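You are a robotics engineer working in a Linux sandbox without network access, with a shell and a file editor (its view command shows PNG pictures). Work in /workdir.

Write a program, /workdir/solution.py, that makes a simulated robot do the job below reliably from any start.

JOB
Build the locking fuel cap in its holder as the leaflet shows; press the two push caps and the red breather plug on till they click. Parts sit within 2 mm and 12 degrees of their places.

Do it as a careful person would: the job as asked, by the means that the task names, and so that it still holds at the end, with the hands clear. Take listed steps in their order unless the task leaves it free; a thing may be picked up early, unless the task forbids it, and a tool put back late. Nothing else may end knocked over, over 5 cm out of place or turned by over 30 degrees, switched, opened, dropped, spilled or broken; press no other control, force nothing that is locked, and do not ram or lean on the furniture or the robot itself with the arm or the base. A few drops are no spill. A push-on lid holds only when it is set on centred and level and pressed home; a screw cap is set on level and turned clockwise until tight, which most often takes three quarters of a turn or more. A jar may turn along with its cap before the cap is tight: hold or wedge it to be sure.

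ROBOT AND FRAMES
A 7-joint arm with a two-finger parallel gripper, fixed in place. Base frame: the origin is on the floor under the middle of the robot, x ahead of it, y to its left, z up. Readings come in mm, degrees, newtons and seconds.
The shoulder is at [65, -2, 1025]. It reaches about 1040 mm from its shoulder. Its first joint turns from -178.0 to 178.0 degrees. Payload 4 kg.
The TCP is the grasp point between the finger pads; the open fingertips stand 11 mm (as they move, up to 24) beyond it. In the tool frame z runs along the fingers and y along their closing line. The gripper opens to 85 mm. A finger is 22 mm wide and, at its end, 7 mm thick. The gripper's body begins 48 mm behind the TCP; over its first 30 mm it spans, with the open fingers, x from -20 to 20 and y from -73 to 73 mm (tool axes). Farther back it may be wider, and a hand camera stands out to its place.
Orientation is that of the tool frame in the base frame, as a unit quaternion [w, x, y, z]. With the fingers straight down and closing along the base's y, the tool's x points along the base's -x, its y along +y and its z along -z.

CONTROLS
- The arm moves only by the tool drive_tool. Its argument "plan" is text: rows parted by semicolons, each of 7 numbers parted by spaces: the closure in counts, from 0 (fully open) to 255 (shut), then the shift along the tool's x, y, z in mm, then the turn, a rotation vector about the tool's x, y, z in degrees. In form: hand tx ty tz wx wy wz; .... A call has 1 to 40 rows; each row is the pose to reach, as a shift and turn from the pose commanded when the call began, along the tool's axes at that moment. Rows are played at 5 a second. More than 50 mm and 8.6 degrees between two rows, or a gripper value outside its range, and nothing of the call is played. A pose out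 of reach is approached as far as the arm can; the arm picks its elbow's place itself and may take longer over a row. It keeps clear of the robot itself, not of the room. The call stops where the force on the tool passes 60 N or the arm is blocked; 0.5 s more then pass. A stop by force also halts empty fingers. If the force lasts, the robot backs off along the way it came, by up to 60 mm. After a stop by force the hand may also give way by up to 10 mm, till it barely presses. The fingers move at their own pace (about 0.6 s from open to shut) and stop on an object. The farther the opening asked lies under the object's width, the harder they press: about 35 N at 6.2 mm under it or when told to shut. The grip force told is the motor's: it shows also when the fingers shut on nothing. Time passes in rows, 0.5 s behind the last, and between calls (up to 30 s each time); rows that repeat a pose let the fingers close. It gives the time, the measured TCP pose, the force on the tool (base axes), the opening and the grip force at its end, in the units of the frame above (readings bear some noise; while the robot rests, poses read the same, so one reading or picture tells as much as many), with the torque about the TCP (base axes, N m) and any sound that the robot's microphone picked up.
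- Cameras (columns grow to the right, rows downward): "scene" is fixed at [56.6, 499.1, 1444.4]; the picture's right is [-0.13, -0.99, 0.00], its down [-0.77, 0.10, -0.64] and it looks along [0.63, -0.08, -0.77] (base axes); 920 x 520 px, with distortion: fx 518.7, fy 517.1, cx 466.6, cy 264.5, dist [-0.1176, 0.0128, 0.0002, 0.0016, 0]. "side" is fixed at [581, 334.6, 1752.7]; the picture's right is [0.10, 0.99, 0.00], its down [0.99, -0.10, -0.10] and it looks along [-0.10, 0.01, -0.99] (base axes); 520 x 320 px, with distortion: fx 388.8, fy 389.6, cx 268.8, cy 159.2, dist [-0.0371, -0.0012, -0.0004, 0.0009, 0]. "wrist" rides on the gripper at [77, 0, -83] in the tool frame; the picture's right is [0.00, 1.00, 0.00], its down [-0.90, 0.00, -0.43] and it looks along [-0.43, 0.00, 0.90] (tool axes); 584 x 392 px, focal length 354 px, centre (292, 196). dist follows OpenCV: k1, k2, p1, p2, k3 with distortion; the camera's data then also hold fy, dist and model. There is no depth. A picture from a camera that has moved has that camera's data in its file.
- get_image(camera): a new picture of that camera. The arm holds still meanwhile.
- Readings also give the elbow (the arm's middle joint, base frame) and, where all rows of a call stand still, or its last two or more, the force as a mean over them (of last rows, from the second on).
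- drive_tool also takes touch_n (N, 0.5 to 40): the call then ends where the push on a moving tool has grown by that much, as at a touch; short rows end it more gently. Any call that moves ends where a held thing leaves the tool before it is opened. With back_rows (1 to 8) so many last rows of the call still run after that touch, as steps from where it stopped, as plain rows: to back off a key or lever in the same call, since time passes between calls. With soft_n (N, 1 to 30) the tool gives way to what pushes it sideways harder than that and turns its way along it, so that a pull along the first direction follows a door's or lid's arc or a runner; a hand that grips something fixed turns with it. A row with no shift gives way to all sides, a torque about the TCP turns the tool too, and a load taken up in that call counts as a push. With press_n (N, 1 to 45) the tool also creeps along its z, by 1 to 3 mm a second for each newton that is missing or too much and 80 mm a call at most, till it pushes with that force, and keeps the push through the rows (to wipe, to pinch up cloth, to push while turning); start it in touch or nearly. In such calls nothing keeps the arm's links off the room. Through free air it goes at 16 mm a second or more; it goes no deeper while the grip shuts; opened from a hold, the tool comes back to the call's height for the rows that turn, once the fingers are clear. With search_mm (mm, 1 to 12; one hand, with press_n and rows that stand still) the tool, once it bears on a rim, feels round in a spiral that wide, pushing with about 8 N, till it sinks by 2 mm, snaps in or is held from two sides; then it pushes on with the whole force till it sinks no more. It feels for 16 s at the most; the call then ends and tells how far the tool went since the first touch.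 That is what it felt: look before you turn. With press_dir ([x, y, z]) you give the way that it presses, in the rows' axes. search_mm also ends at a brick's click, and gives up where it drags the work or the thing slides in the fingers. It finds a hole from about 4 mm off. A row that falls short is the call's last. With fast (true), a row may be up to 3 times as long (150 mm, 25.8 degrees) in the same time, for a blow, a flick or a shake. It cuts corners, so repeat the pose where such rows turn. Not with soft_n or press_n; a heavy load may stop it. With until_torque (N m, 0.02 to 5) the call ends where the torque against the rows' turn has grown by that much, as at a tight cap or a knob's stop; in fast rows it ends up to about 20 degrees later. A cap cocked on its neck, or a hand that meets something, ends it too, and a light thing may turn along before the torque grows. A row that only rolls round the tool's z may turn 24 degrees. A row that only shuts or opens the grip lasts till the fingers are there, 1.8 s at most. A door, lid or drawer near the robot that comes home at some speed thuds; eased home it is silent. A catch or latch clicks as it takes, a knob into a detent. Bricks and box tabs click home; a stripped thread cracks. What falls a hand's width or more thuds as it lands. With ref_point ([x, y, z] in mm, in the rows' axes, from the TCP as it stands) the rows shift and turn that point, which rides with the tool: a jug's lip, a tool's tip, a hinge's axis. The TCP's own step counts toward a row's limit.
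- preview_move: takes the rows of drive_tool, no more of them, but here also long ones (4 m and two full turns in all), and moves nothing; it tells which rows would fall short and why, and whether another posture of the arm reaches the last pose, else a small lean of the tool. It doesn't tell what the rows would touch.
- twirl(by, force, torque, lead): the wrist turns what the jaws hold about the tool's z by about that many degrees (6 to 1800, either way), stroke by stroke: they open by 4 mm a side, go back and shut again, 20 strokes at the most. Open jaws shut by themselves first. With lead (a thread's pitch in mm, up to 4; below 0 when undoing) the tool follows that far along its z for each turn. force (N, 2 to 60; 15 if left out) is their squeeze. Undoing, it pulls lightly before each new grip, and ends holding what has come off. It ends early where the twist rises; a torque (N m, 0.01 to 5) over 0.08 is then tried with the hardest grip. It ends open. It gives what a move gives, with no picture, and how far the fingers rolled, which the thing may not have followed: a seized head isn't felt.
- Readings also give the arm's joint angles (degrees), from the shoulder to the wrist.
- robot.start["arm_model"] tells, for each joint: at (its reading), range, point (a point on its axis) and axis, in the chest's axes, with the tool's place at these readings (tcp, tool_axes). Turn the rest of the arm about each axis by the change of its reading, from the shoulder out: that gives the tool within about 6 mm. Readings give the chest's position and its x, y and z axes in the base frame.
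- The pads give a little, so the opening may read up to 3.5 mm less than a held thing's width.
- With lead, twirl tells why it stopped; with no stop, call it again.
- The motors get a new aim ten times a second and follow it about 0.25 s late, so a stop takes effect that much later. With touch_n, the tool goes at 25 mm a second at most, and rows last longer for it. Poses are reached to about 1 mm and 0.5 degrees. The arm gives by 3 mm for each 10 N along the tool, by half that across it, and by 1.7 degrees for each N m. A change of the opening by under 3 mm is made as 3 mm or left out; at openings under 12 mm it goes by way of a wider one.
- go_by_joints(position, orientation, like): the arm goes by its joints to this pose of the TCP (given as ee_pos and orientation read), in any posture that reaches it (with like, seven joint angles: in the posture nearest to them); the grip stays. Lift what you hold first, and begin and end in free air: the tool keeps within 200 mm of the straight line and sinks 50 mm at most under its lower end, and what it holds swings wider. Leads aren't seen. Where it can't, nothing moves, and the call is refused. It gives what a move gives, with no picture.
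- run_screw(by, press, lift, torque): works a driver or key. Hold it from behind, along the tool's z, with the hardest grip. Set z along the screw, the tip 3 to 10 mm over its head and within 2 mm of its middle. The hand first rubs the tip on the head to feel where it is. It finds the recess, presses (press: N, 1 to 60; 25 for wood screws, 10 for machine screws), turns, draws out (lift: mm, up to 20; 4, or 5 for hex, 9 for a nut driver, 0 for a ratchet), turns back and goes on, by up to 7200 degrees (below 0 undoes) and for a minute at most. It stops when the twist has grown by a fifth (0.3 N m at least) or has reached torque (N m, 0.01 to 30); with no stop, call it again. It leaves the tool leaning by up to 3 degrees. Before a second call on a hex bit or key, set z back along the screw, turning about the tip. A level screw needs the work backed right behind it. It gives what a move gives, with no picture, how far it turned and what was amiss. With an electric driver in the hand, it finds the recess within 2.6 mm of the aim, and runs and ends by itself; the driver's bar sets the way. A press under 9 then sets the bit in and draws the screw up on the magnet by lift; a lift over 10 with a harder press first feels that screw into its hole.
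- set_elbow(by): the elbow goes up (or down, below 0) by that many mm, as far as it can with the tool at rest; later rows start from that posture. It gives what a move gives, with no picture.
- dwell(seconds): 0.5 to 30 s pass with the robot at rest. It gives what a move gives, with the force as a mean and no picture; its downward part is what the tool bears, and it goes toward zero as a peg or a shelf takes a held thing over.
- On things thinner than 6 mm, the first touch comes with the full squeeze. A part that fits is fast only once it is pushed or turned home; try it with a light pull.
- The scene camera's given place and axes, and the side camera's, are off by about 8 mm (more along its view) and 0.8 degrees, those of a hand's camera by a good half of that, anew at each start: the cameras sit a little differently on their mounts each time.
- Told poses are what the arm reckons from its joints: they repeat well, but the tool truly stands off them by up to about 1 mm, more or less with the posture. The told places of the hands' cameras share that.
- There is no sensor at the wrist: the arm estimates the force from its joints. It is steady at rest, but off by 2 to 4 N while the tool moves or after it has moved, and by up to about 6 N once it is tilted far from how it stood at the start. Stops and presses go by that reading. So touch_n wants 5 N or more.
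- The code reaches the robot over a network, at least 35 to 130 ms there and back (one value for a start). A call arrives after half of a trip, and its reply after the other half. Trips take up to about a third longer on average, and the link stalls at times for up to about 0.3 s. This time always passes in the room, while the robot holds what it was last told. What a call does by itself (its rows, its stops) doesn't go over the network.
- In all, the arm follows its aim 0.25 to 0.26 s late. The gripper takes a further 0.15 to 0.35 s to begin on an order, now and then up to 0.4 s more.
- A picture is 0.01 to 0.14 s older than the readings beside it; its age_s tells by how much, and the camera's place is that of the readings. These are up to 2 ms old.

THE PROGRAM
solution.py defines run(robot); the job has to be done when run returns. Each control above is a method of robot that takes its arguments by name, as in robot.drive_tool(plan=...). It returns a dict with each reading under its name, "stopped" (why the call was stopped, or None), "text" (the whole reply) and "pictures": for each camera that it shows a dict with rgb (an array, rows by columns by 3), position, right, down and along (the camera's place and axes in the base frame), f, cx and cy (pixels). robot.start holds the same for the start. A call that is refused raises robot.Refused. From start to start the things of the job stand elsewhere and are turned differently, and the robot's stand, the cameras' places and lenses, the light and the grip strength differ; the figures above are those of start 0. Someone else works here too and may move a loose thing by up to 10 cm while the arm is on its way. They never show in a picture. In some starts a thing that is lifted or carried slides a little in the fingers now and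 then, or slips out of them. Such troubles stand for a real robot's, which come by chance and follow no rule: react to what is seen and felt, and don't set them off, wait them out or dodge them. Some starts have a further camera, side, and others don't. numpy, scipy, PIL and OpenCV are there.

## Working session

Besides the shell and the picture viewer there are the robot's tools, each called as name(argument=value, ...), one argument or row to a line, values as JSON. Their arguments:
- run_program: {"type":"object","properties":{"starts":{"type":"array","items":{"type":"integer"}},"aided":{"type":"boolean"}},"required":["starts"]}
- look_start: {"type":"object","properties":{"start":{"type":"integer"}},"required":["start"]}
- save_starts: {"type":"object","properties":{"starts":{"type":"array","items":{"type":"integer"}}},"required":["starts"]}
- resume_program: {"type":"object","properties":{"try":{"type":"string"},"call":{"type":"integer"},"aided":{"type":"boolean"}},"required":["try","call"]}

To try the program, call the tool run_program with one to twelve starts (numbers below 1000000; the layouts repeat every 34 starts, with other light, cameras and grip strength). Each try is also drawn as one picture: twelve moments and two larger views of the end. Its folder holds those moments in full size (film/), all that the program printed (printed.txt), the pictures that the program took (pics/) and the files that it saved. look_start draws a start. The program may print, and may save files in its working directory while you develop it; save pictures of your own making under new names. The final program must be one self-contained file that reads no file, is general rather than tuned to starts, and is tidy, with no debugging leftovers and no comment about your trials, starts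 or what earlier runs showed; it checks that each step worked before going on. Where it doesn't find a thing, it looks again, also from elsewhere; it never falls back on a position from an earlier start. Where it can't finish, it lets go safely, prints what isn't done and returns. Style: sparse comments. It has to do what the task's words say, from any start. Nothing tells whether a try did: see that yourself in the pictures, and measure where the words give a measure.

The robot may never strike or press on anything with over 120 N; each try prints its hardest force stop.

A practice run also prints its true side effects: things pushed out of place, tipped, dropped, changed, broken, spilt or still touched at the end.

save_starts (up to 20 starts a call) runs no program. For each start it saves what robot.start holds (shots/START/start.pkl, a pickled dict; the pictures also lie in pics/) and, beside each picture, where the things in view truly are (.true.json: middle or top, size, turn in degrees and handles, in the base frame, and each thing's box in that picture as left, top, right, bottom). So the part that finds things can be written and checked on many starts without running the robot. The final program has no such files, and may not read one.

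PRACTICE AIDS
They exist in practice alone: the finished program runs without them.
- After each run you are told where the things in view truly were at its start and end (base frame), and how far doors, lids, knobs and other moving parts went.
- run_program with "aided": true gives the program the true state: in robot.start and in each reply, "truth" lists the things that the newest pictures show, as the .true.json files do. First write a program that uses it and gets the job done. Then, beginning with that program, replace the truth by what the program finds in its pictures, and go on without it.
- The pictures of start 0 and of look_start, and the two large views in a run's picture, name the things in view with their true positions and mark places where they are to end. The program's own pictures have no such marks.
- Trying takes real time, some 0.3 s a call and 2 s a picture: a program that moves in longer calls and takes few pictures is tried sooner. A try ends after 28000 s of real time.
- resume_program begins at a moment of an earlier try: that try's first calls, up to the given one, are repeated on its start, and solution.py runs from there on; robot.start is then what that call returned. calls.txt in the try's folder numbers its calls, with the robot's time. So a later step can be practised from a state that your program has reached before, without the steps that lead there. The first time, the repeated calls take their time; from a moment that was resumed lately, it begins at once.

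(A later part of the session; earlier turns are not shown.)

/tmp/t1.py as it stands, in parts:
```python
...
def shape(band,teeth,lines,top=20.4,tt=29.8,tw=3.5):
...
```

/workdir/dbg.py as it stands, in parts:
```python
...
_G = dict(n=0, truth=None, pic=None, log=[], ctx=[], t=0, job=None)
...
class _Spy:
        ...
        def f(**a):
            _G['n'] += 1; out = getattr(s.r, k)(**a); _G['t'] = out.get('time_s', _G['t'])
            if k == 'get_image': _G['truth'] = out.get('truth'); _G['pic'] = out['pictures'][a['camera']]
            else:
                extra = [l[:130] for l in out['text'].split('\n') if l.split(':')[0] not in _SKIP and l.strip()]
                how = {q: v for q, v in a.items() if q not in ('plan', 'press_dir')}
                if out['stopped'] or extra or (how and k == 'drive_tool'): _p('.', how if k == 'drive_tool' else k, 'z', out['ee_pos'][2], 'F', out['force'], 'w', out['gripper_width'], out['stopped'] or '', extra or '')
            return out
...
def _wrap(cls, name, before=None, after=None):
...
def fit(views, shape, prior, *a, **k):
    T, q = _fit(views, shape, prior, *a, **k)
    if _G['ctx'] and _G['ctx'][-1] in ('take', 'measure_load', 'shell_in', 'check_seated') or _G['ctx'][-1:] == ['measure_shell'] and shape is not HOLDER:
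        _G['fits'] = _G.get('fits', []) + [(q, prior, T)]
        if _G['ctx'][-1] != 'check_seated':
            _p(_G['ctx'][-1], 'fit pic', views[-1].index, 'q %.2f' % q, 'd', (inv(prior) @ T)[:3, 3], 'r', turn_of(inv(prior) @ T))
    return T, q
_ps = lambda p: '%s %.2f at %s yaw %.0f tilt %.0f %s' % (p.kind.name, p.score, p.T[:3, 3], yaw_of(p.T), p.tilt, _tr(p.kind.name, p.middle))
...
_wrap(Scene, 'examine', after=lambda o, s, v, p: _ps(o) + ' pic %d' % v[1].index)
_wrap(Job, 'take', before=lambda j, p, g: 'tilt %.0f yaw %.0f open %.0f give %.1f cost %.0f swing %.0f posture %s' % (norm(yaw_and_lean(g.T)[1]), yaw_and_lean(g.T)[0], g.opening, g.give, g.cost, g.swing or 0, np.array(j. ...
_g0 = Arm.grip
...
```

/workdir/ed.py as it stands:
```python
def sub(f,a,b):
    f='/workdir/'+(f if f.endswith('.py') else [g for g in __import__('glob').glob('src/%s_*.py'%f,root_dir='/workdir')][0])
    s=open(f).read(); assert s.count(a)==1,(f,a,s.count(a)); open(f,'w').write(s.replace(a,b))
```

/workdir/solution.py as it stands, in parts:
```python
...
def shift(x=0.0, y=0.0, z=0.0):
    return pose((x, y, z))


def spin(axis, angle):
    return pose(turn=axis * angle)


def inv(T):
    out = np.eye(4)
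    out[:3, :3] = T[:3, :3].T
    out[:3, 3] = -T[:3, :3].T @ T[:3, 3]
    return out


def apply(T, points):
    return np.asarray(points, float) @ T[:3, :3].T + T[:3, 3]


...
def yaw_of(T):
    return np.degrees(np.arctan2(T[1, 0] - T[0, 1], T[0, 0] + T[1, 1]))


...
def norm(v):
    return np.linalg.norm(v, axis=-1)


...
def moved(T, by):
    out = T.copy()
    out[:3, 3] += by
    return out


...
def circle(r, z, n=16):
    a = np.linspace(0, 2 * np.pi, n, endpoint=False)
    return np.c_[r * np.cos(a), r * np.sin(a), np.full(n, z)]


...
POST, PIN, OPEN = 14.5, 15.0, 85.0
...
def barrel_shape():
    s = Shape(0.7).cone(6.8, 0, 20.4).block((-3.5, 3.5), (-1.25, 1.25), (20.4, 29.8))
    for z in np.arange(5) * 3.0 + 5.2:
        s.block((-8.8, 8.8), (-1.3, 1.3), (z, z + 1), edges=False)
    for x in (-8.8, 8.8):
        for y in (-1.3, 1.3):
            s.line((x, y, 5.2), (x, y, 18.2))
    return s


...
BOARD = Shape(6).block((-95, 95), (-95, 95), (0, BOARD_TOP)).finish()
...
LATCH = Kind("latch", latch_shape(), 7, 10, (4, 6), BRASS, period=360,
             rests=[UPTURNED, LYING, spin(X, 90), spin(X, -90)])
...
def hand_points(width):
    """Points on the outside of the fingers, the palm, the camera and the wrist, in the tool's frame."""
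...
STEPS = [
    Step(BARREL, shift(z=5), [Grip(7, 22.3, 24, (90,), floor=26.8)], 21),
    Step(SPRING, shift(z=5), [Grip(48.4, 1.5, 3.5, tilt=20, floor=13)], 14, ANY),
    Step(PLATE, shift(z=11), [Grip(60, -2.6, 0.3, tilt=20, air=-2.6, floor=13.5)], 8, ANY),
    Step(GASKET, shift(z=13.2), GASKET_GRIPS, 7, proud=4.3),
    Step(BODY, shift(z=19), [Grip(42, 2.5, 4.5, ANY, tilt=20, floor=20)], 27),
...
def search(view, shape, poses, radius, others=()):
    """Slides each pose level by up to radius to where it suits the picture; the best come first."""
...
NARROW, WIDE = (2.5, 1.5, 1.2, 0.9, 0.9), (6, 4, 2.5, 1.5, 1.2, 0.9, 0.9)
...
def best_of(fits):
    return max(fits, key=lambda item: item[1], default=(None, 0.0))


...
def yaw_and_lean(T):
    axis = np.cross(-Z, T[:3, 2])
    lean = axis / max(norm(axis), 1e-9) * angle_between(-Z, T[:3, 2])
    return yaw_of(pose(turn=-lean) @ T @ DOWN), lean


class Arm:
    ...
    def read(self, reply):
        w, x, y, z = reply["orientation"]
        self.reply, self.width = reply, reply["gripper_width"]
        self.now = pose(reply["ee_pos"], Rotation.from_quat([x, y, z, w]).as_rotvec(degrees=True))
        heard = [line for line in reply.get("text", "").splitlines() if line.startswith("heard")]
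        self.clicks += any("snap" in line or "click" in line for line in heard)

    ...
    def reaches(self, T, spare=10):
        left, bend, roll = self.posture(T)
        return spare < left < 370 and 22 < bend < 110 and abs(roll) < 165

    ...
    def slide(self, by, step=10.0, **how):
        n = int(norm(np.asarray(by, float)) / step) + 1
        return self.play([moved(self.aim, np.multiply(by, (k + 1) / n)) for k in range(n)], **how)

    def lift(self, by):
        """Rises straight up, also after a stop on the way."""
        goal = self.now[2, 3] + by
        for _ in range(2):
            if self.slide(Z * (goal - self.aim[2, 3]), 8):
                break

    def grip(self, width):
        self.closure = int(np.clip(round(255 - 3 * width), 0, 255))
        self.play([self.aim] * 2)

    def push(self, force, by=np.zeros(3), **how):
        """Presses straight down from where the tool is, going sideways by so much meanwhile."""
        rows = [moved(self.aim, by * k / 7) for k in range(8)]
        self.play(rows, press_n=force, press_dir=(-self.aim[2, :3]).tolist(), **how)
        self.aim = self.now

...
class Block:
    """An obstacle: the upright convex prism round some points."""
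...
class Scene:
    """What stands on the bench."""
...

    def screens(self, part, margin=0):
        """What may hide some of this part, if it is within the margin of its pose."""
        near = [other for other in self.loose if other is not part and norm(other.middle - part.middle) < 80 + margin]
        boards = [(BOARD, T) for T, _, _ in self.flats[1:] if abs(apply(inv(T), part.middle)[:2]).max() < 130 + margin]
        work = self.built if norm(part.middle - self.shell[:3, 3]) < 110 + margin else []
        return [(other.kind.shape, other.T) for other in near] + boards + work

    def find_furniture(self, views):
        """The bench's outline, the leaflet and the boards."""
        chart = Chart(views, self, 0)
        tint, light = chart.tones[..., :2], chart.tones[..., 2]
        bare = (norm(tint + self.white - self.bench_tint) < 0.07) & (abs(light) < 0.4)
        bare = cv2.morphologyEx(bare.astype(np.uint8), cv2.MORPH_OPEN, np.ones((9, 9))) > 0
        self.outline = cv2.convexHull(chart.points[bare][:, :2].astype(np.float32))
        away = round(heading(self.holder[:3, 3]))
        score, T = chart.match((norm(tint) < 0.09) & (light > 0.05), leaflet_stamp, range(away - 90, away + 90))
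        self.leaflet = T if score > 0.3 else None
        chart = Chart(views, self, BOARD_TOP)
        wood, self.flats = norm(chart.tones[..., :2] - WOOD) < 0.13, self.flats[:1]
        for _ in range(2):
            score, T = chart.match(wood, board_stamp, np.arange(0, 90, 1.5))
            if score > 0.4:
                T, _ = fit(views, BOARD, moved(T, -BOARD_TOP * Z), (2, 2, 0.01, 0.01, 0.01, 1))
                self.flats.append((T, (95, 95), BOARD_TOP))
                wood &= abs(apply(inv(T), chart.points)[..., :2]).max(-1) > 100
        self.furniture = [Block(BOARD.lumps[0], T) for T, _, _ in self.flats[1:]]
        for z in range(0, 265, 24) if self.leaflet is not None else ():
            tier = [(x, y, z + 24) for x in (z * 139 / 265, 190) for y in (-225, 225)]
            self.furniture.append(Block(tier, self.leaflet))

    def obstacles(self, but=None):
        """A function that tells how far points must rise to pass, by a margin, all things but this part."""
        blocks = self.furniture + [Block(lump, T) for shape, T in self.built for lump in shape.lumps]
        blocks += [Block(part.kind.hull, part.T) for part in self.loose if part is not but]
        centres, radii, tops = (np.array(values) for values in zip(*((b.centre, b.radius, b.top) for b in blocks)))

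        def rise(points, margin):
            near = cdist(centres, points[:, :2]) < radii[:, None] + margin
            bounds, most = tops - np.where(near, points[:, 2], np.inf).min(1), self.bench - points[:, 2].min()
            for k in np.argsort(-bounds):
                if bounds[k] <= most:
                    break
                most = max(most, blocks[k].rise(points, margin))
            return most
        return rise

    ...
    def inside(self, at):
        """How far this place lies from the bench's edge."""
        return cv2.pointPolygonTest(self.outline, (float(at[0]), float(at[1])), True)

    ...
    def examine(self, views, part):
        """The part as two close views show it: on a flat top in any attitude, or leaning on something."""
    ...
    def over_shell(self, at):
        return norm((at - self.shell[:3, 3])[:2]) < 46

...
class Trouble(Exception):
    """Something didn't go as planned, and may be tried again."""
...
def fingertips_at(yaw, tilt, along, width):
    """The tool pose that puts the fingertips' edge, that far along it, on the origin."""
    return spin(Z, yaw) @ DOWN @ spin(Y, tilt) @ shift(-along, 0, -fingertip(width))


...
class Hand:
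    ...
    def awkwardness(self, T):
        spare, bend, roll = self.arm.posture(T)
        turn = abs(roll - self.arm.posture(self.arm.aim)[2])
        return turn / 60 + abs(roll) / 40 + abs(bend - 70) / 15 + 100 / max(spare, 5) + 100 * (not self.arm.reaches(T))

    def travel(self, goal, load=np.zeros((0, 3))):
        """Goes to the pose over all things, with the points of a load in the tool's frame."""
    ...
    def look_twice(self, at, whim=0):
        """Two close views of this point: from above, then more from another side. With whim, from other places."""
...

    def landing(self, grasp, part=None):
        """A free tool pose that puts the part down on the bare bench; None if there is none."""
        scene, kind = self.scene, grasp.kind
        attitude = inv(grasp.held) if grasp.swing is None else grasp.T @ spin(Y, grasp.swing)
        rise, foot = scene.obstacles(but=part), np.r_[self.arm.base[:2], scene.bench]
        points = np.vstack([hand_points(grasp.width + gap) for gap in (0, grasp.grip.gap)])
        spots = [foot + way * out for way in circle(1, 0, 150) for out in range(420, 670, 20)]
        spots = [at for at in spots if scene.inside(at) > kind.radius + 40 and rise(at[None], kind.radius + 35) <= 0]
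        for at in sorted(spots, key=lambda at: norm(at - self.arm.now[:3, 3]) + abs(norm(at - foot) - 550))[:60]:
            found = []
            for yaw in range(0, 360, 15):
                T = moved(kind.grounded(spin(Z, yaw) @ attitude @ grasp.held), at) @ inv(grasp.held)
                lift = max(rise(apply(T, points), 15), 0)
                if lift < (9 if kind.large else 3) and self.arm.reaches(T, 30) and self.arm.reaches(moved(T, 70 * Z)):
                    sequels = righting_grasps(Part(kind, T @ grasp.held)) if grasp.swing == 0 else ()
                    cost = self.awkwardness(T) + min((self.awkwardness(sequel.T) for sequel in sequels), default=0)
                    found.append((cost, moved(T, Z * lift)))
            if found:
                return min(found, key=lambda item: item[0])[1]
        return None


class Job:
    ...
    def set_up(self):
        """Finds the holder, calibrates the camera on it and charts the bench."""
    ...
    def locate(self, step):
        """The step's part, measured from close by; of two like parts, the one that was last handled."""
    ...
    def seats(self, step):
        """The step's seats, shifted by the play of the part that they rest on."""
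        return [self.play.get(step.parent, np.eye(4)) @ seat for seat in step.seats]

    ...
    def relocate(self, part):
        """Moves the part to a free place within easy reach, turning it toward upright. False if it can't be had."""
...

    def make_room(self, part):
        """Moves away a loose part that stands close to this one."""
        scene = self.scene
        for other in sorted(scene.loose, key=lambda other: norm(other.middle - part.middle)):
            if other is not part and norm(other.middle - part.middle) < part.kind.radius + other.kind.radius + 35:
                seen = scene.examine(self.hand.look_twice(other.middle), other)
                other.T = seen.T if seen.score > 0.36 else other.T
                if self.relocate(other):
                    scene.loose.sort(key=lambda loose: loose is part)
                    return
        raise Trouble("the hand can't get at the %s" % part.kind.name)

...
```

```bash
cd /workdir && python - <<'E'
import glob
P=sorted(int(f.split('/')[-1].split('_')[0]) for f in glob.glob('runs/058_start1027/pics/*_wrist.png'))[1:]
C=[l.split() for l in open('runs/058_start1027/calls.txt')]
G=[c for c in C if c[3]=='get_image']
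print(len(P),len(G))
for p,g in zip(P,G):
    if 335<p<430: print(p,g)
E
cat src/e_arm.py; cat x9.py; cat src/a_head.py | sed -n 1,200p | grep -n "^def \|^[A-Z]"
```

```text
166 166
337 ['296', '497.2', 's', 'get_image']
340 ['299', '499.8', 's', 'get_image']
343 ['302', '502.6', 's', 'get_image']
348 ['307', '510.9', 's', 'get_image']
350 ['309', '514.8', 's', 'get_image']
354 ['312', '527.6', 's', 'get_image']
357 ['315', '530.2', 's', 'get_image']
363 ['321', '540.0', 's', 'get_image']
365 ['323', '543.8', 's', 'get_image']
369 ['326', '554.7', 's', 'get_image']
372 ['329', '557.3', 's', 'get_image']
378 ['335', '567.0', 's', 'get_image']
380 ['337', '570.8', 's', 'get_image']
383 ['340', '579.1', 's', 'get_image']
387 ['343', '581.7', 's', 'get_image']
393 ['349', '591.9', 's', 'get_image']
395 ['351', '595.7', 's', 'get_image']
398 ['354', '610.5', 's', 'get_image']
406 ['361', '619.2', 's', 'get_image']
408 ['363', '623.1', 's', 'get_image']
411 ['366', '631.1', 's', 'get_image']
414 ['369', '633.8', 's', 'get_image']
420 ['375', '643.7', 's', 'get_image']
423 ['377', '648.1', 's', 'get_image']
426 ['380', '659.7', 's', 'get_image']
DOWN = spin(Y, 180)


def hand_pose(at, yaw, lean=(0, 0, 0)):
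    """The tool pointing down, turned by yaw, then swung by the level rotation vector lean."""
    return pose(at, lean) @ spin(Z, yaw) @ DOWN


def yaw_and_lean(T):
    axis = np.cross(-Z, T[:3, 2])
    lean = axis / max(norm(axis), 1e-9) * angle_between(-Z, T[:3, 2])
    return yaw_of(pose(turn=-lean) @ T @ DOWN), lean


class Arm:
    """Drives the tool to poses in the base frame and keeps track of what was commanded."""

    def __init__(self, robot):
        self.robot, self.closure, self.clicks = robot, 0, 0
        self.read(robot.start)
        self.aim = self.now
        model = robot.start["arm_model"]
        joints = np.array(model["point"]) + robot.start["chest position"]
        self.base = np.r_[joints[0, :2], joints[1, 2]]
        self.upper, self.fore = norm(joints[3] - joints[1]), norm(joints[5] - joints[3])
        self.hand = norm(np.add(model["tcp"], robot.start["chest position"]) - joints[5])

    def read(self, reply):
        w, x, y, z = reply["orientation"]
        self.reply, self.width = reply, reply["gripper_width"]
        self.now = pose(reply["ee_pos"], Rotation.from_quat([x, y, z, w]).as_rotvec(degrees=True))
        heard = [line for line in reply.get("text", "").splitlines() if line.startswith("heard")]
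        self.clicks += any("snap" in line or "click" in line for line in heard)

    @property
    def mishap(self):
        return "a part slipped out" if "left the tool" in (self.reply["stopped"] or "") else "the arm was stopped"

    def outward(self, at):
        return np.r_[(at - self.base)[:2], 0] / norm((at - self.base)[:2])

    def posture(self, T):
        """With the elbow up: the reach to spare, the wrist's bend and the hand's roll at this pose."""
        to_wrist = T[:3, 3] - self.hand * T[:3, 2] - self.base
        span, out = norm(to_wrist), np.r_[to_wrist[:2], 0] / norm(to_wrist[:2])
        sag = np.arccos(np.clip((span ** 2 + self.fore ** 2 - self.upper ** 2) / (2 * span * self.fore), -1, 1))
        pitch = np.arctan2(to_wrist[2], to_wrist @ out) - sag
        fore = out * np.cos(pitch) + Z * np.sin(pitch)
        hinge = np.cross(fore, T[:3, 2])
        bend = angle_between(fore, T[:3, 2]) * np.sign(hinge @ np.cross(Z, out))
        return self.upper + self.fore - span, bend, heading([-hinge @ T[:3, 1], hinge @ T[:3, 0]])

    def reaches(self, T, spare=10):
        left, bend, roll = self.posture(T)
        return spare < left < 370 and 22 < bend < 110 and abs(roll) < 165

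    def play(self, poses, **how):
        """Plays the poses as rows; False if the call ended early."""
        for k in range(0, len(poses), 40):
            rows = [inv(self.aim) @ T for T in poses[k:k + 40]]
            plan = ";".join("%d %.2f %.2f %.2f %.3f %.3f %.3f" % (self.closure, *T[:3, 3], *turn_of(T)) for T in rows)
            self.read(self.robot.drive_tool(plan=plan, **how))
            self.aim = poses[k:k + 40][-1]
            if self.reply["stopped"] or "out of reach" in self.reply["text"]:
                self.aim = self.now
                return False
        return True

    def line(self, start, end, step):
        """Rows from start to end that keep the wrist's roll inside its range."""
        (yaw0, lean0), (yaw1, lean1) = yaw_and_lean(start), yaw_and_lean(end)
        roll0, roll1 = self.posture(start)[2], self.posture(end)[2]
        if start is self.aim:
            roll0 += 360 * round((self.reply["joint angles"][6] - roll0) / 360)
        if abs(roll1 - roll0) > 340:
            roll1 = roll0
        turn = roll1 - roll0 + wrap(yaw1 - yaw0 - roll1 + roll0)
        way = end[:3, 3] - start[:3, 3]
        n = int(max(norm(way) / step, (abs(turn) + norm(lean1 - lean0)) / 8.3)) + 1
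        return [hand_pose(start[:3, 3] + way * t, yaw0 + turn * t, lean0 + (lean1 - lean0) * t)
                for t in np.arange(1, n + 1) / n]

    def follow(self, poses, step=45.0):
        """Goes through the poses in free air."""
        rows = []
        for start, end in zip([self.aim] + poses, poses):
            rows += self.line(start, end, step)
        done = self.play(rows)
        miss = inv(self.aim) @ self.now
        trust = 1.0 if norm(miss[:3, 3]) > 1.8 or norm(turn_of(miss)) > 0.8 else 0.3
        self.aim = self.aim @ pose(miss[:3, 3] * trust, turn_of(miss) * trust)
        return done

    def slide(self, by, step=10.0, **how):
        n = int(norm(np.asarray(by, float)) / step) + 1
        return self.play([moved(self.aim, np.multiply(by, (k + 1) / n)) for k in range(n)], **how)

    def lift(self, by):
        """Rises straight up, also after a stop on the way."""
        goal = self.now[2, 3] + by
        for _ in range(2):
            if self.slide(Z * (goal - self.aim[2, 3]), 8):
                break

    def grip(self, width):
        self.closure = int(np.clip(round(255 - 3 * width), 0, 255))
        self.play([self.aim] * 2)

    def push(self, force, by=np.zeros(3), **how):
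        """Presses straight down from where the tool is, going sideways by so much meanwhile."""
        rows = [moved(self.aim, by * k / 7) for k in range(8)]
        self.play(rows, press_n=force, press_dir=(-self.aim[2, :3]).tolist(), **how)
        self.aim = self.now

    def unwind(self, azimuth):
        """Brings the arm into its plain posture, elbow up, high over the bench at this bearing."""
        T = hand_pose(self.base + apply(spin(Z, azimuth), (520, 0, 35)), azimuth - 90)
        x, y, z, w = Rotation.from_matrix(T[:3, :3]).as_quat()
        try:
            self.read(self.robot.go_by_joints(position=T[:3, 3].tolist(), orientation=[w, x, y, z],
                                              like=[azimuth, 20, 0, 85, 0, 80, 90]))
            self.aim = self.now
        except self.robot.Refused:
            self.follow([T])

_play2 = Arm.play
_done = {}; _R = []
def _drop(a, poses, **how):
    j = _G['job']
    if not _R: _R.append(np.random.default_rng(int(abs(a.now[0, 3] * 10 + a.now[1, 3] * 1000)) + SEED))
    if j and j.grasp and _G['ctx'][-1:] == ['align']:
        far = norm((poses[-1] - a.aim)[:2, 3]) > 30
        mode = _done.setdefault(len(j.todo), _R[0].choice(['none', 'way', 'seat'], p=[1 - WAY - SEAT, WAY, SEAT]))
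        if mode == ('way' if far else 'seat'):
            _done[len(j.todo)] = 'none'
            k = int(_R[0].integers(0, len(poses))); poses = (poses + [poses[-1]] * 4)[:k + 3]
            if not far: poses = [moved(a.aim, np.r_[_R[0].normal(0, 1.2, 2), 0])] * 5; k = 2
            rows = [inv(a.aim) @ T for T in poses]
            wide = int(max(255 - 3 * (j.grasp.width + 14), 0))
            plan = ";".join("%d %.2f %.2f %.2f %.3f %.3f %.3f" % (a.closure if n < k else wide, *T[:3, 3], *turn_of(T)) for n, T in enumerate(rows))
            a.read(a.robot.drive_tool(plan=plan)); a.aim = a.now; _play2(a, [moved(a.aim, 8 * Z)] * 2); a.reply['stopped'] = 'left the tool'; _p('DROP')
            return False
    return _play2(a, poses, **how)
Arm.play = _drop
3:Parts are found and measured by fitting edge models to pictures of the hand camera, which is
16:X, Y, Z = np.eye(3)
19:def pose(at=(0, 0, 0), turn=(0, 0, 0)):
26:def shift(x=0.0, y=0.0, z=0.0):
30:def spin(axis, angle):
34:def inv(T):
41:def apply(T, points):
45:def turn_of(T):
49:def yaw_of(T):
53:def heading(v):
57:def norm(v):
61:def wrap(angle, period=360.0):
65:def angle_between(a, b):
69:def moved(T, by):
75:def placed(T, at):
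81:def circle(r, z, n=16):
```

```bash
cd /workdir && python - <<'E'
from ed import sub
sub('g','''        self.furniture = [Block(BOARD.lumps[0], T) for T, _, _ in self.flats[1:]]
        for z in''','''        for z in''')
sub('g','''        blocks = self.furniture + [Block(lump, T) for shape, T in self.built for lump in shape.lumps]
''','''        blocks = self.furniture + [Block(lump, T) for shape, T in self.built + self.boards for lump in shape.lumps]
''')
sub('g','''    def screens(self, part, margin=0):''','''    @property
    def boards(self):
        return [(BOARD, T) for T, _, _ in self.flats[1:]]

    def screens(self, part, margin=0):''')
sub('g','''        boards = [(BOARD, T) for T, _, _ in self.flats[1:] if abs(apply(inv(T), part.middle)[:2]).max() < 130 + margin]''',
'''        boards = [(shape, T) for shape, T in self.boards if abs(apply(inv(T), part.middle)[:2]).max() < 130 + margin]''')
sub('g','''    def obstacles(self, but=None):''','''    def measure_boards(self, views, part):
        """Measures the boards beside this part again, as they lie loose and the fingers may have nudged them."""
        screens, slack = self.screens(part), (3, 3, 0.01, 0.01, 0.01, 1.5)
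        others = [(shape, T) for shape, T in screens if shape is not BOARD] + [(part.kind.shape, part.T)]
        for board in [T for shape, T in screens if shape is BOARD]:
            turned = [board @ spin(Z, turn) for turn in range(-8, 9)]
            starts = [T for view in views for _, T in search(view, BOARD, turned, 16, others)[:2]]
            T, agreement = best_of(fit(views, BOARD, T, slack, others, reaches=WIDE) for T in starts)
            if agreement > max(fit(views, BOARD, board, slack, others)[1] + 0.1, 0.5):
                for other in self.loose:
                    if abs(apply(inv(board), other.middle)[:2]).max() < 95:
                        other.T = T @ inv(board) @ other.T
                board[:] = T

    def obstacles(self, but=None):''')
sub('h','''    def landing(self, grasp, part=None):''','''    def way_out(self, part):
        """A pose for the shut fingertips on the part, and a shift that draws it toward more room; or None."""
        rise, points, found = self.scene.obstacles(but=part), part.points, []
        top = points[points[:, 2] > points[:, 2].max() - 0.5].mean(0)
        snug = max(rise(points, 0), 0) + 1

        def room(by):
            return sum(rise(points + by, margin) < 1 for margin in range(2, 22, 2))

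        shifts = [by for way in circle(1, 0, 36) for by in itertools.takewhile(
            lambda by: rise(points + by, -1) < snug and self.scene.inside(top + by) > 40,
            (way * length for length in range(5, 51, 5)))]
        for by in sorted((by for by in shifts if room(by) > room(0)), key=lambda by: norm(by) / 20 - room(by))[:12]:
            for yaw, tilt, along, aside in itertools.product(range(0, 360, 15), (0, -15, 15), (0, -6, 6), (0, -3, 3)):
                T = moved(fingertips_at(yaw, tilt, along, 0) @ shift(y=aside), top)
                poses = [moved(T, by * share) for share in np.linspace(0, 1, 6)]
                if self.arm.reaches(T, 30) and all(rise(apply(P, hand_points(0)), 1) < 0 for P in poses):
                    found.append((abs(tilt) + abs(along) + 2 * abs(aside) + self.awkwardness(T), T))
            if found:
                return min(found, key=lambda item: item[0])[1], by
        return None

    def landing(self, grasp, part=None):''')
sub('i','''    def make_room(self, part):''','''    def draw_out(self, part):
        """Slides a hemmed-in part into the open under the shut fingertips. False if there is no way to."""
        arm, way = self.arm, None if self.scene.over_shell(part.middle) else self.hand.way_out(part)
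        if way is None:
            return False
        T, by = way
        arm.grip(0)
        self.hand.travel(moved(T, 18 * Z))
        arm.slide(-20 * Z, 2, touch_n=6)
        arm.push(8, by)
        arm.lift(45)
        part.T = moved(part.T, by)
        return True

    def make_room(self, part):''')
E
cat > x14.py <<'E'

_su = Job.set_up
def _su2(j):
    fp = Scene.find_parts; j.todo = list(STEPS[FIRST:])
    Scene.find_parts = lambda s, v, w: fp(s, v, [x.kind for x in j.todo])
    _su(j); Scene.find_parts = fp
    j.scene.assembly += [(s.kind.shape, s.seats[0]) for s in STEPS[:FIRST]]
Job.set_up = _su2
_wrap(Job, 'draw_out', before=lambda j, p: '')
_wrap(Hand, 'way_out', after=lambda o, h, p: o and 'by %s tilt %.0f yaw %.0f' % (o[1], norm(yaw_and_lean(o[0])[1]), yaw_and_lean(o[0])[0]))
def _b(j):
    j.set_up()
    for k in (7, 11, 9, 7):
        p = j.locate(STEPS[k]); print(_ps(p))
        w = j.hand.way_out(p)
        if w is None:
            pts = p.points; top = pts[pts[:, 2] > pts[:, 2].max() - 0.5].mean(0); rise = j.scene.obstacles(but=p)
            by = min(circle(30, 0), key=lambda b: sum(rise(pts + b * s, 12) for s in (.5, 1)))
            w = min((moved(fingertips_at(y, 0, 0, 0), top) for y in range(0, 360, 15)), key=j.hand.awkwardness), by
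            j.hand.way_out = lambda p: w
        print('by', w[1], j.draw_out(p)); j.hand.__dict__.pop('way_out', None)
        p = j.locate(STEPS[k]); print(_ps(p))
Job.build = _b
FIRST = 7
E
cat src/*.py dbg.py x14.py > solution.py; python -c "exec(open('solution.py').read())"; sed -n 300,308p runs/058_start1027/calls.txt
```

```text
300 501.1 s drive_tool
301 502.5 s drive_tool
302 502.6 s get_image
303 505.8 s drive_tool
304 507.1 s drive_tool
305 508.9 s drive_tool
306 510.9 s drive_tool
307 510.9 s get_image
308 514.8 s drive_tool
```

resume_program(
  try="058_start1027",
  call=305,
  aided=true,
)

```text
start 1027: the program ran to its end; ended at 700 s after 96 calls; force stops 0; side effects: none; picture: runs/060_start1027/film.png
truly, at the start (base frame, mm): fuel cap barrel middle [675.0, 406.0, 755.0], turned 164.0 degrees; seal spring middle [382.0, 492.0, 763.0], turned -51.0 degrees; seal plate middle [443.0, 418.0, 761.0], turned -51.0 degrees; rubber gasket middle [307.0, 431.0, 762.0], turned -51.0 degrees; latch body middle [534.0, 555.0, 749.0], turned 179.0 degrees; drive cam middle [804.0, -25.0, 745.0], turned 88.0 degrees; brass latch middle [624.0, 126.0, 757.0], turned -28.0 degrees; brass latch middle [671.0, 92.0, 757.0], turned -42.0 degrees; latch cover middle [634.0, 186.0, 761.0], turned -26.0 degrees; push cap middle [549.0, 109.0, 757.0], turned 72.0 degrees; push cap middle [601.0, 428.0, 745.0], turned -80.0 degrees; breather plug middle [678.0, 264.0, 747.0], turned 20.0 degrees; latch board middle [648.0, 111.0, 751.0], turned -36.0 degrees; fuel cap shell middle [593.0, 324.0, 771.0], turned -45.0 degrees
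truly, at the end (base frame, mm): fuel cap barrel middle [593.0, 324.0, 768.0], turned 135.0 degrees; seal spring middle [593.0, 324.0, 756.0], turned -67.0 degrees; seal plate middle [593.0, 324.0, 760.0], turned -81.0 degrees; rubber gasket middle [593.0, 325.0, 764.0], turned -96.0 degrees; latch body middle [593.0, 324.0, 776.0], turned 135.0 degrees; drive cam middle [593.0, 325.0, 779.0], turned 135.0 degrees; brass latch middle [578.0, 231.0, 745.0], turned 59.0 degrees; brass latch middle [606.0, 312.0, 779.0], turned -45.0 degrees; latch cover middle [634.0, 186.0, 761.0], turned -26.0 degrees; push cap middle [549.0, 109.0, 757.0], turned 71.0 degrees; push cap middle [601.0, 428.0, 745.0], turned -80.0 degrees; breather plug middle [685.0, 257.0, 747.0], turned 158.0 degrees; fuel cap shell middle [593.0, 324.0, 771.0], turned -45.0 degrees; latch board middle [648.0, 111.0, 751.0], turned -36.0 degrees; ring board middle [375.0, 424.0, 751.0], turned -51.0 degrees; leaflet middle [863.0, 468.0, 873.0], turned -52.0 degrees
latch 0.82 at [598.72 226.06 740.53] yaw 59 tilt 0 TRUE d[ 0.1  0.  -0.5] yaw 59.0 tilt 0 foot 740.0
by [-20.   0.   0.] True
latch 0.83 at [579.34 225.4  740.54] yaw 59 tilt 0 TRUE d[-0.5 -0.3 -0.5] yaw 59.0 tilt 0 foot 740.0
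plug 0.68 at [681.64 268.79 747.48] yaw 52 tilt 90 TRUE d[ 0.1 -0.1 -0.5] yaw 20.0 tilt 90 foot 740.0
by [30.  0.  0.] True
plug 0.86 at [684.62 261.03 741.89] yaw -6 tilt 38 TRUE d[ 0.1 -0.4  0.4] yaw 158.0 tilt 38 foot 736.0
cap 0.81 at [548.73 108.97 752.53] yaw -0 tilt 0 TRUE d[ 0.3  0.  -0.3] yaw 72.0 tilt 0 foot 752.0
by [30.  0.  0.] True
cap 0.83 at [548.83 109.02 752.53] yaw -0 tilt 0 TRUE d[ 0.2 -0.  -0.3] yaw 71.0 tilt 0 foot 752.0
latch 0.84 at [579.03 225.32 740.53] yaw 59 tilt 0 TRUE d[-0.2 -0.3 -0.5] yaw 59.0 tilt 0 foot 740.0
by [-3.21  3.83  0.  ] True
latch 0.83 at [576.56 229.05 740.53] yaw 60 tilt 0 TRUE d[ 0.3  0.  -0.5] yaw 59.0 tilt 0 foot 740.0
The fuel cap is built.
```

```bash
cd /workdir && python - <<'E'
from ed import sub
sub('h','''        self.width, self.give, self.opening = grip.width, grip.high - grip.low, OPEN
''','''        self.width, self.give, self.opening = grip.width, grip.high - grip.low, OPEN
        self.risk = cost if swing == 0 else 0
''')
sub('h','''                grasp.cost += cost + self.awkwardness(grasp.T) + 25 * failures
                found.append(grasp)
''','''                grasp.risk += cost + 25 * failures
                grasp.cost += cost + 25 * failures + self.awkwardness(grasp.T)
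                found += [grasp] if failures < 3 else []
''')
sub('h','''        top = points[points[:, 2] > points[:, 2].max() - 0.5].mean(0)
        snug = max(rise(points, 0), 0) + 1

        def room(by):
            return sum(rise(points + by, margin) < 1 for margin in range(2, 22, 2))

        shifts = [by for way in circle(1, 0, 36) for by in itertools.takewhile(
            lambda by: rise(points + by, -1) < snug and self.scene.inside(top + by) > 40,
            (way * length for length in range(5, 51, 5)))]
        for by in sorted((by for by in shifts if room(by) > room(0)), key=lambda by: norm(by) / 20 - room(by))[:12]:
            for yaw, tilt, along, aside in itertools.product(range(0, 360, 15), (0, -15, 15), (0, -6, 6), (0, -3, 3)):
                T = moved(fingertips_at(yaw, tilt, along, 0) @ shift(y=aside), top)
                poses = [moved(T, by * share) for share in np.linspace(0, 1, 6)]
                if self.arm.reaches(T, 30) and all(rise(apply(P, hand_points(0)), 1) < 0 for P in poses):
                    found.append((abs(tilt) + abs(along) + 2 * abs(aside) + self.awkwardness(T), T))
''','''        top, hand = points[points[:, 2] > points[:, 2].max() - 0.5].mean(0), hand_points(0)

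        def free(by):
            return rise(points + by, -1) < 1 and self.scene.inside(top + by) > 40

        def room(by):
            return sum(rise(points + by, margin) < 1 for margin in range(2, 22, 2))

        rolls, present = part.kind is not LATCH and 45 < part.tilt < 135, room(0)
        ways = [way for way in circle(1, 0, 36) if not rolls or abs(way @ part.T[:3, 2]) > 0.85]
        shifts = [by for way in ways for by in itertools.takewhile(free, np.outer(range(5, 51, 5), way))]
        gains = sorted(((room(by) - present - norm(by) / 20, by) for by in shifts), key=lambda item: -item[0])
        for by in [by for gain, by in gains[:12] if gain > 0.5]:
            for yaw, along, aside in itertools.product(range(0, 360, 15), (0, -6, 6), (0, -3, 3)):
                T = moved(fingertips_at(yaw, 0, along, 0) @ shift(y=aside), top)
                if all(self.arm.reaches(P) and rise(apply(P, hand), np.where(hand[:, 2] < -40, 15, 1)) < -0.5
                       for P in (moved(T, by * share) for share in np.linspace(0, 1, 8))):
                    found.append((abs(along) + 2 * abs(aside) + self.awkwardness(T), T))
''')
sub('i','''        """Slides a hemmed-in part into the open under the shut fingertips. False if there is no way to."""
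        arm, way = self.arm, None if self.scene.over_shell(part.middle) else self.hand.way_out(part)
        if way is None:
            return False
        T, by = way
        arm.grip(0)
''','''        """Slides a small, hemmed-in part into the open under the shut fingertips. False if there is no way to."""
        worthwhile = self.draws < 3 and not part.kind.large and not self.scene.over_shell(part.middle)
        arm, way = self.arm, worthwhile and self.hand.way_out(part)
        if not way:
            return False
        T, by = way
        self.draws += 1
        arm.grip(0)
''')
sub('i','''        self.todo, self.play, self.presses = list(STEPS), {}, 0''','''        self.todo, self.play, self.presses, self.draws = list(STEPS), {}, 0, 0''')
sub('i','''            step, troubled, self.presses, self.arm.clicks = self.todo[0], False, 0, 0
''','''            step, troubled = self.todo[0], False
            self.presses = self.draws = self.arm.clicks = 0
''')
sub('i','''        arm, kind = self.arm, part.kind
        slack = (1.5, 1.5,''','''        arm, kind = self.arm, part.kind
        if grasp.risk > 35 and self.draw_out(part):
            raise Trouble("the %s was hemmed in" % kind.name)
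        slack = (1.5, 1.5,''')
sub('i','''        if not self.relocate(part):
            self.make_room(part)''','''        if not self.relocate(part) and not self.draw_out(part):
            self.make_room(part)''')
sub('i','''                    return
        raise Trouble("the hand can't''','''                    return
        self.hand.failed.clear()
        raise Trouble("the hand can't''')
sub('i','''        found = scene.examine(self.hand.look_twice(part.middle), part)
        return''','''        views = self.hand.look_twice(part.middle)
        if self.hand.failed or self.draws:
            scene.measure_boards(views, part)
        found = scene.examine(views, part)
        return''')
E
cat >> dbg.py <<'E'
_wrap(Job, 'draw_out')
_wrap(Hand, 'way_out', after=lambda o, h, p: o and 'by %s yaw %.0f' % (o[1], yaw_and_lean(o[0])[0]))
_wrap(Scene, 'measure_boards', after=lambda o, s, v, p: [(T[:2, 3], round(yaw_of(T), 1)) for _, T in s.boards] + [(t['centre'], t['yaw']) for t in _G['truth'] or [] if 'board' in t['name']])
E
sed -i "s/'tilt %.0f yaw %.0f open %.0f give %.1f cost %.0f swing/'risk %.0f tilt %.0f yaw %.0f open %.0f give %.1f cost %.0f swing/; s/posture %s' % (norm(yaw_and_lean(g.T)\[1\])/posture %s' % (g.risk, norm(yaw_and_lean(g.T)[1])/" dbg.py
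head -8 x14.py > x15.py; cat src/*.py dbg.py x15.py > solution.py; echo "FIRST = 7" >> solution.py; python -c "exec(open('solution.py').read())"; awk 'length>120' src/*.py; tail -12 solution.py | cut -c1-150
```

```text
_wrap(Job, 'draw_out')
_wrap(Hand, 'way_out', after=lambda o, h, p: o and 'by %s yaw %.0f' % (o[1], yaw_and_lean(o[0])[0]))
_wrap(Scene, 'measure_boards', after=lambda o, s, v, p: [(T[:2, 3], round(yaw_of(T), 1)) for _, T in s.boards] + [(t['centre'], t['yaw']) for t in _G[

_su = Job.set_up
def _su2(j):
    fp = Scene.find_parts; j.todo = list(STEPS[FIRST:])
    Scene.find_parts = lambda s, v, w: fp(s, v, [x.kind for x in j.todo])
    _su(j); Scene.find_parts = fp
    j.scene.assembly += [(s.kind.shape, s.seats[0]) for s in STEPS[:FIRST]]
Job.set_up = _su2
FIRST = 7
```

resume_program(
  try="058_start1027",
  call=305,
  aided=true,
)

```text
start 1027: the program ran to its end; ended at 915 s after 256 calls; force stops 1, the hardest at 60 N; side effects: none; picture: runs/061_start1027/film.png
truly, at the start (base frame, mm): fuel cap barrel middle [675.0, 406.0, 755.0], turned 164.0 degrees; seal spring middle [382.0, 492.0, 763.0], turned -51.0 degrees; seal plate middle [443.0, 418.0, 761.0], turned -51.0 degrees; rubber gasket middle [307.0, 431.0, 762.0], turned -51.0 degrees; latch body middle [534.0, 555.0, 749.0], turned 179.0 degrees; drive cam middle [804.0, -25.0, 745.0], turned 88.0 degrees; brass latch middle [624.0, 126.0, 757.0], turned -28.0 degrees; brass latch middle [671.0, 92.0, 757.0], turned -42.0 degrees; latch cover middle [634.0, 186.0, 761.0], turned -26.0 degrees; push cap middle [549.0, 109.0, 757.0], turned 72.0 degrees; push cap middle [601.0, 428.0, 745.0], turned -80.0 degrees; breather plug middle [678.0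, 264.0, 747.0], turned 20.0 degrees; latch board middle [648.0, 111.0, 751.0], turned -36.0 degrees; fuel cap shell middle [593.0, 324.0, 771.0], turned -45.0 degrees
truly, at the end (base frame, mm): seal plate middle [593.0, 324.0, 760.0], turned -81.0 degrees; rubber gasket middle [593.0, 325.0, 764.0], turned -96.0 degrees; latch body middle [593.0, 324.0, 776.0], turned 135.0 degrees; brass latch middle [581.0, 337.0, 779.0], turned 136.0 degrees; brass latch middle [606.0, 312.0, 779.0], turned -45.0 degrees; latch cover middle [593.0, 324.0, 786.0], turned 135.0 degrees; push cap middle [603.0, 334.0, 792.0], turned 111.0 degrees; push cap middle [583.0, 314.0, 792.0], turned -65.0 degrees; breather plug middle [593.0, 324.0, 790.0], turned -20.0 degrees; fuel cap shell middle [593.0, 324.0, 771.0], turned -45.0 degrees; latch board middle [648.0, 111.0, 751.0], turned -36.0 degrees; ring board middle [375.0, 424.0, 751.0], turned -51.0 degrees; leaflet middle [863.0, 468.0, 873.0], turned -52.0 degrees
Trying again, as the latch was hemmed in.
Trying again, as the cap didn't come up.
The fuel cap is built.
```

```bash
cd /workdir && grep -v "fit pic\|lag" runs/061_start1027/log.txt | cut -c1-260 | sed -n 1,75p
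```

```text
  26   545  set_up -> holder [592.42 324.02 740.61] yaw -45.0 fault [ 1.03 -1.    8.8 ] [-0.   -0.18  0.3 ] flats 3 leaflet True loose [('cover', np.float64(0.96)), ('cap', np.float64(0.96)), ('plug', np.float64(0.77)), ('latch', np.float64(0.71)), ('cap', np.
  26   545  advance ======== 7 latch
  31   560    examine -> latch 0.82 at [598.79 226.09 740.61] yaw 60 tilt 0 TRUE d[ 0.1 -0.  -0.6] yaw 59.0 tilt 0 foot 740.0 pic 13
  31   560   relocate 
  31   560    take risk 88 tilt 19 yaw -77 open 38 give 0.1 cost 92 swing 0 posture [193.72  40.38  48.72]
  31   560      way_out -> by [-20.   0.   0.] yaw -135
  34   572      . {'touch_n': 6} z 773.6 F [-0.8, 1.3, 4.5] w 0.0  
  35   574      . {'press_n': 8} z 773.6 F [5.6, 1.3, 7.1] w 0.0  
  36   576     TROUBLE the latch was hemmed in pic 13
  36   576  recover 
  38   579  advance ======== 7 latch
  43   586    measure_boards -> [(array([647.44, 111.4 ]), np.float64(54.2)), (array([375.45, 424.44]), np.float64(39.4)), ([648.0, 111.0, 751.0], -36.0), ([375.0, 424.0, 751.0], -51.0)]
  43   586     hunt -> latch 0.84 at [578.34 225.89 739.69] yaw 59 tilt 2 TRUE d[ 0.4 -0.7  0.3] yaw 59.0 tilt 0 foot 740.0 pic 15
  43   586    examine -> latch 0.79 at [578.73 225.51 740.61] yaw 60 tilt 0 TRUE d[ 0.1 -0.5 -0.6] yaw 59.0 tilt 0 foot 740.0 pic 15
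  43   586   take risk 3 tilt 0 yaw -120 open 28 give 1.5 cost 8 swing 0 posture [164.49  49.07  36.34]
  48   600    . {'touch_n': 8} z 769.4 F [1.1, 1.1, 0.3] w 28.3  
  50   602     grip 5.0 -> w 14.1 f 35.6 z 769.8
  51   603   take -> w 14.1 f 35.5
  57   609    align -> goal z 803.8 now-goal [ 0.22 -0.17]
  58   612    . {'touch_n': 7} z 803.6 F [1.0, 1.1, 2.8] w 14.1  
  62   617  advance ======== 7 latch
  67   626    examine_seat -> 0.68 d [ 0.1  -0.13 -0.17] tilt 1 pic 22 TRUE d[ 0.8  0.3 -0.6] yaw 136.0 tilt 0 foot 774.0
  67   626  advance ======== 8 cover
  72   635    examine -> cover 0.94 at [633.7  186.15 760.61] yaw 154 tilt 0 TRUE d[ 0.3 -0.2 -0.8] yaw -26.0 tilt 0 foot 760.0 pic 24
  72   635   take risk 0 tilt 0 yaw 154 open 56 give 2.3 cost 4 swing 0 posture [128.46  55.63 -43.74]
  77   644    . {'touch_n': 8} z 780.5 F [0.4, 1.7, 1.0] w 56.0  
  79   646     grip 33.0 -> w 42.0 f 34.6 z 780.8
  80   647   take -> w 42.0 f 35.1
  86   654    align -> goal z 805.4 now-goal [-0.38 -0.07]
  87   657    . {'touch_n': 7} z 807.9 F [1.8, -0.2, 1.3] w 42.0  
  91   662  advance ======== 8 cover
  96   670    examine_seat -> 0.82 d [ 0.12 -0.15  0.22] tilt 0 pic 31 TRUE d[ 0.2 -0.4 -0.2] yaw 137.0 tilt 0 foot 785.0
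  96   670  advance ======== 9 cap
 101   679    examine -> cap 0.81 at [548.63 109.1  752.61] yaw -0 tilt 0 TRUE d[ 0.4 -0.1 -0.4] yaw 72.0 tilt 0 foot 752.0 pic 33
 101   679   take risk 0 tilt 0 yaw -165 open 26 give 1.5 cost 3 swing 0 posture [230.41  41.07   2.42]
 106   687    . {'touch_n': 8} z 780.2 F [-0.5, 1.6, 3.0] w 26.0  
 108   688     grip 2.8 -> w 11.6 f 34.7 z 780.9
 109   689    . {} z 785.4 F [0.5, -0.5, -1.4] w 2.1 stopped in row 2: the force on the tool passed its limit at 60 N (the readings are from after the stop); the commanded pose is now the measured one ['stopped in row 2: the force on the tool passed its limit 
 109   689    TROUBLE the cap didn't come up pic 35
 109   689  recover 
 110   690  advance ======== 9 cap
 115   698    examine -> cap 0.82 at [548.29 108.48 752.61] yaw -0 tilt 0 TRUE d[-0.3 -0.5 -0.4] yaw 78.0 tilt 0 foot 752.0 pic 37
 115   698   take risk 0 tilt 0 yaw -165 open 26 give 1.5 cost 3 swing 0 posture [230.86  41.02   2.48]
 120   706    . {'touch_n': 8} z 780.2 F [0.6, -0.1, 2.1] w 25.6  
 122   707     grip 2.8 -> w 11.2 f 30.1 z 780.5
 123   708   take -> w 11.2 f 30.4
 129   713    align -> goal z 815.3 now-goal [0.67 0.48]
 130   716    . {'touch_n': 7} z 817.1 F [-3.1, 0.9, 6.3] w 11.2  
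 134   720  advance ======== 9 cap
 139   727    examine_seat -> 0.84 d [ 0.03 -0.34  1.67] tilt 1 pic 44 TRUE d[0.2 0.  0.8] yaw 110.0 tilt 0 foot 789.0
 139   727   press home z 820.9
 142   734    . {'touch_n': 8} z 821.7 F [-0.3, 0.7, 3.2] w 0.0  
 143   736    . {'press_n': 16} z 821.2 F [-4.6, -1.5, 15.4] w 0.0  
 144   738    . {'press_n': 23} z 820.0 F [-5.4, -1.4, 22.5] w 0.0  ['heard: snap']
 145   740  advance ======== 9 cap
 150   749    examine_seat -> 0.87 d [-0.21 -0.33  0.52] tilt 1 pic 46 TRUE d[ 0.1 -1.  -0.2] yaw 111.0 tilt 0 foot 787.0
 150   749  advance ======== 10 cap
 155   759    examine -> cap 0.91 at [600.79 427.72 740.61] yaw 0 tilt 0 TRUE d[ 0.2  0.3 -0.4] yaw -80.0 tilt 0 foot 740.0 pic 48
 155   759   take risk 0 tilt 0 yaw -150 open 26 give 1.5 cost 4 swing 0 posture [43.7  71.2  -8.34]
 160   768    . {'touch_n': 8} z 766.8 F [-0.3, 1.2, 1.2] w 25.6  
 162   769     grip 2.8 -> w 11.2 f 29.4 z 767.7
 163   771   take -> w 11.2 f 29.7
 171   776    align -> goal z 814.6 now-goal [0.17 0.36]
 172   778    . {'touch_n': 7} z 820.0 F [-1.8, -0.2, 1.9] w 11.2 stopped in row 8: the force on the tool changed by as much as was asked; the commanded pose now lies on the row's line, as far along as the tool got ["stopped in row 8: the force on the tool cha
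 173   780    . {'press_n': 10} z 816.0 F [-5.6, -1.4, 9.5] w 11.2  
 177   785  advance ======== 10 cap
 182   792    examine_seat -> 0.90 d [-0.46 -0.19  1.83] tilt 1 pic 56 TRUE d[ 0.3 -0.2  0.8] yaw -65.0 tilt 0 foot 789.0
 182   792   press home z 820.9
 185   799    . {'touch_n': 8} z 821.7 F [-0.8, 1.8, 4.5] w 0.0  
 186   802    . {'press_n': 16} z 821.2 F [-3.1, 0.5, 15.3] w 0.0  
 187   804    . {'press_n': 23} z 820.0 F [-4.9, -0.9, 24.0] w 0.0  ['heard: snap']
 188   805  advance ======== 10 cap
 193   814    examine_seat -> 0.89 d [-0.59 -0.    0.67] tilt 1 pic 58 TRUE d[ 0.3 -0.2 -0.2] yaw -65.0 tilt 0 foot 787.0
 193   814  advance ======== 11 plug
 198   822     hunt -> plug 0.61 at [673.87 264.65 740.06] yaw 129 tilt 26 TRUE d[1.6 0.  1.5] yaw 20.0 tilt 90 foot 740.0 pic 60
```

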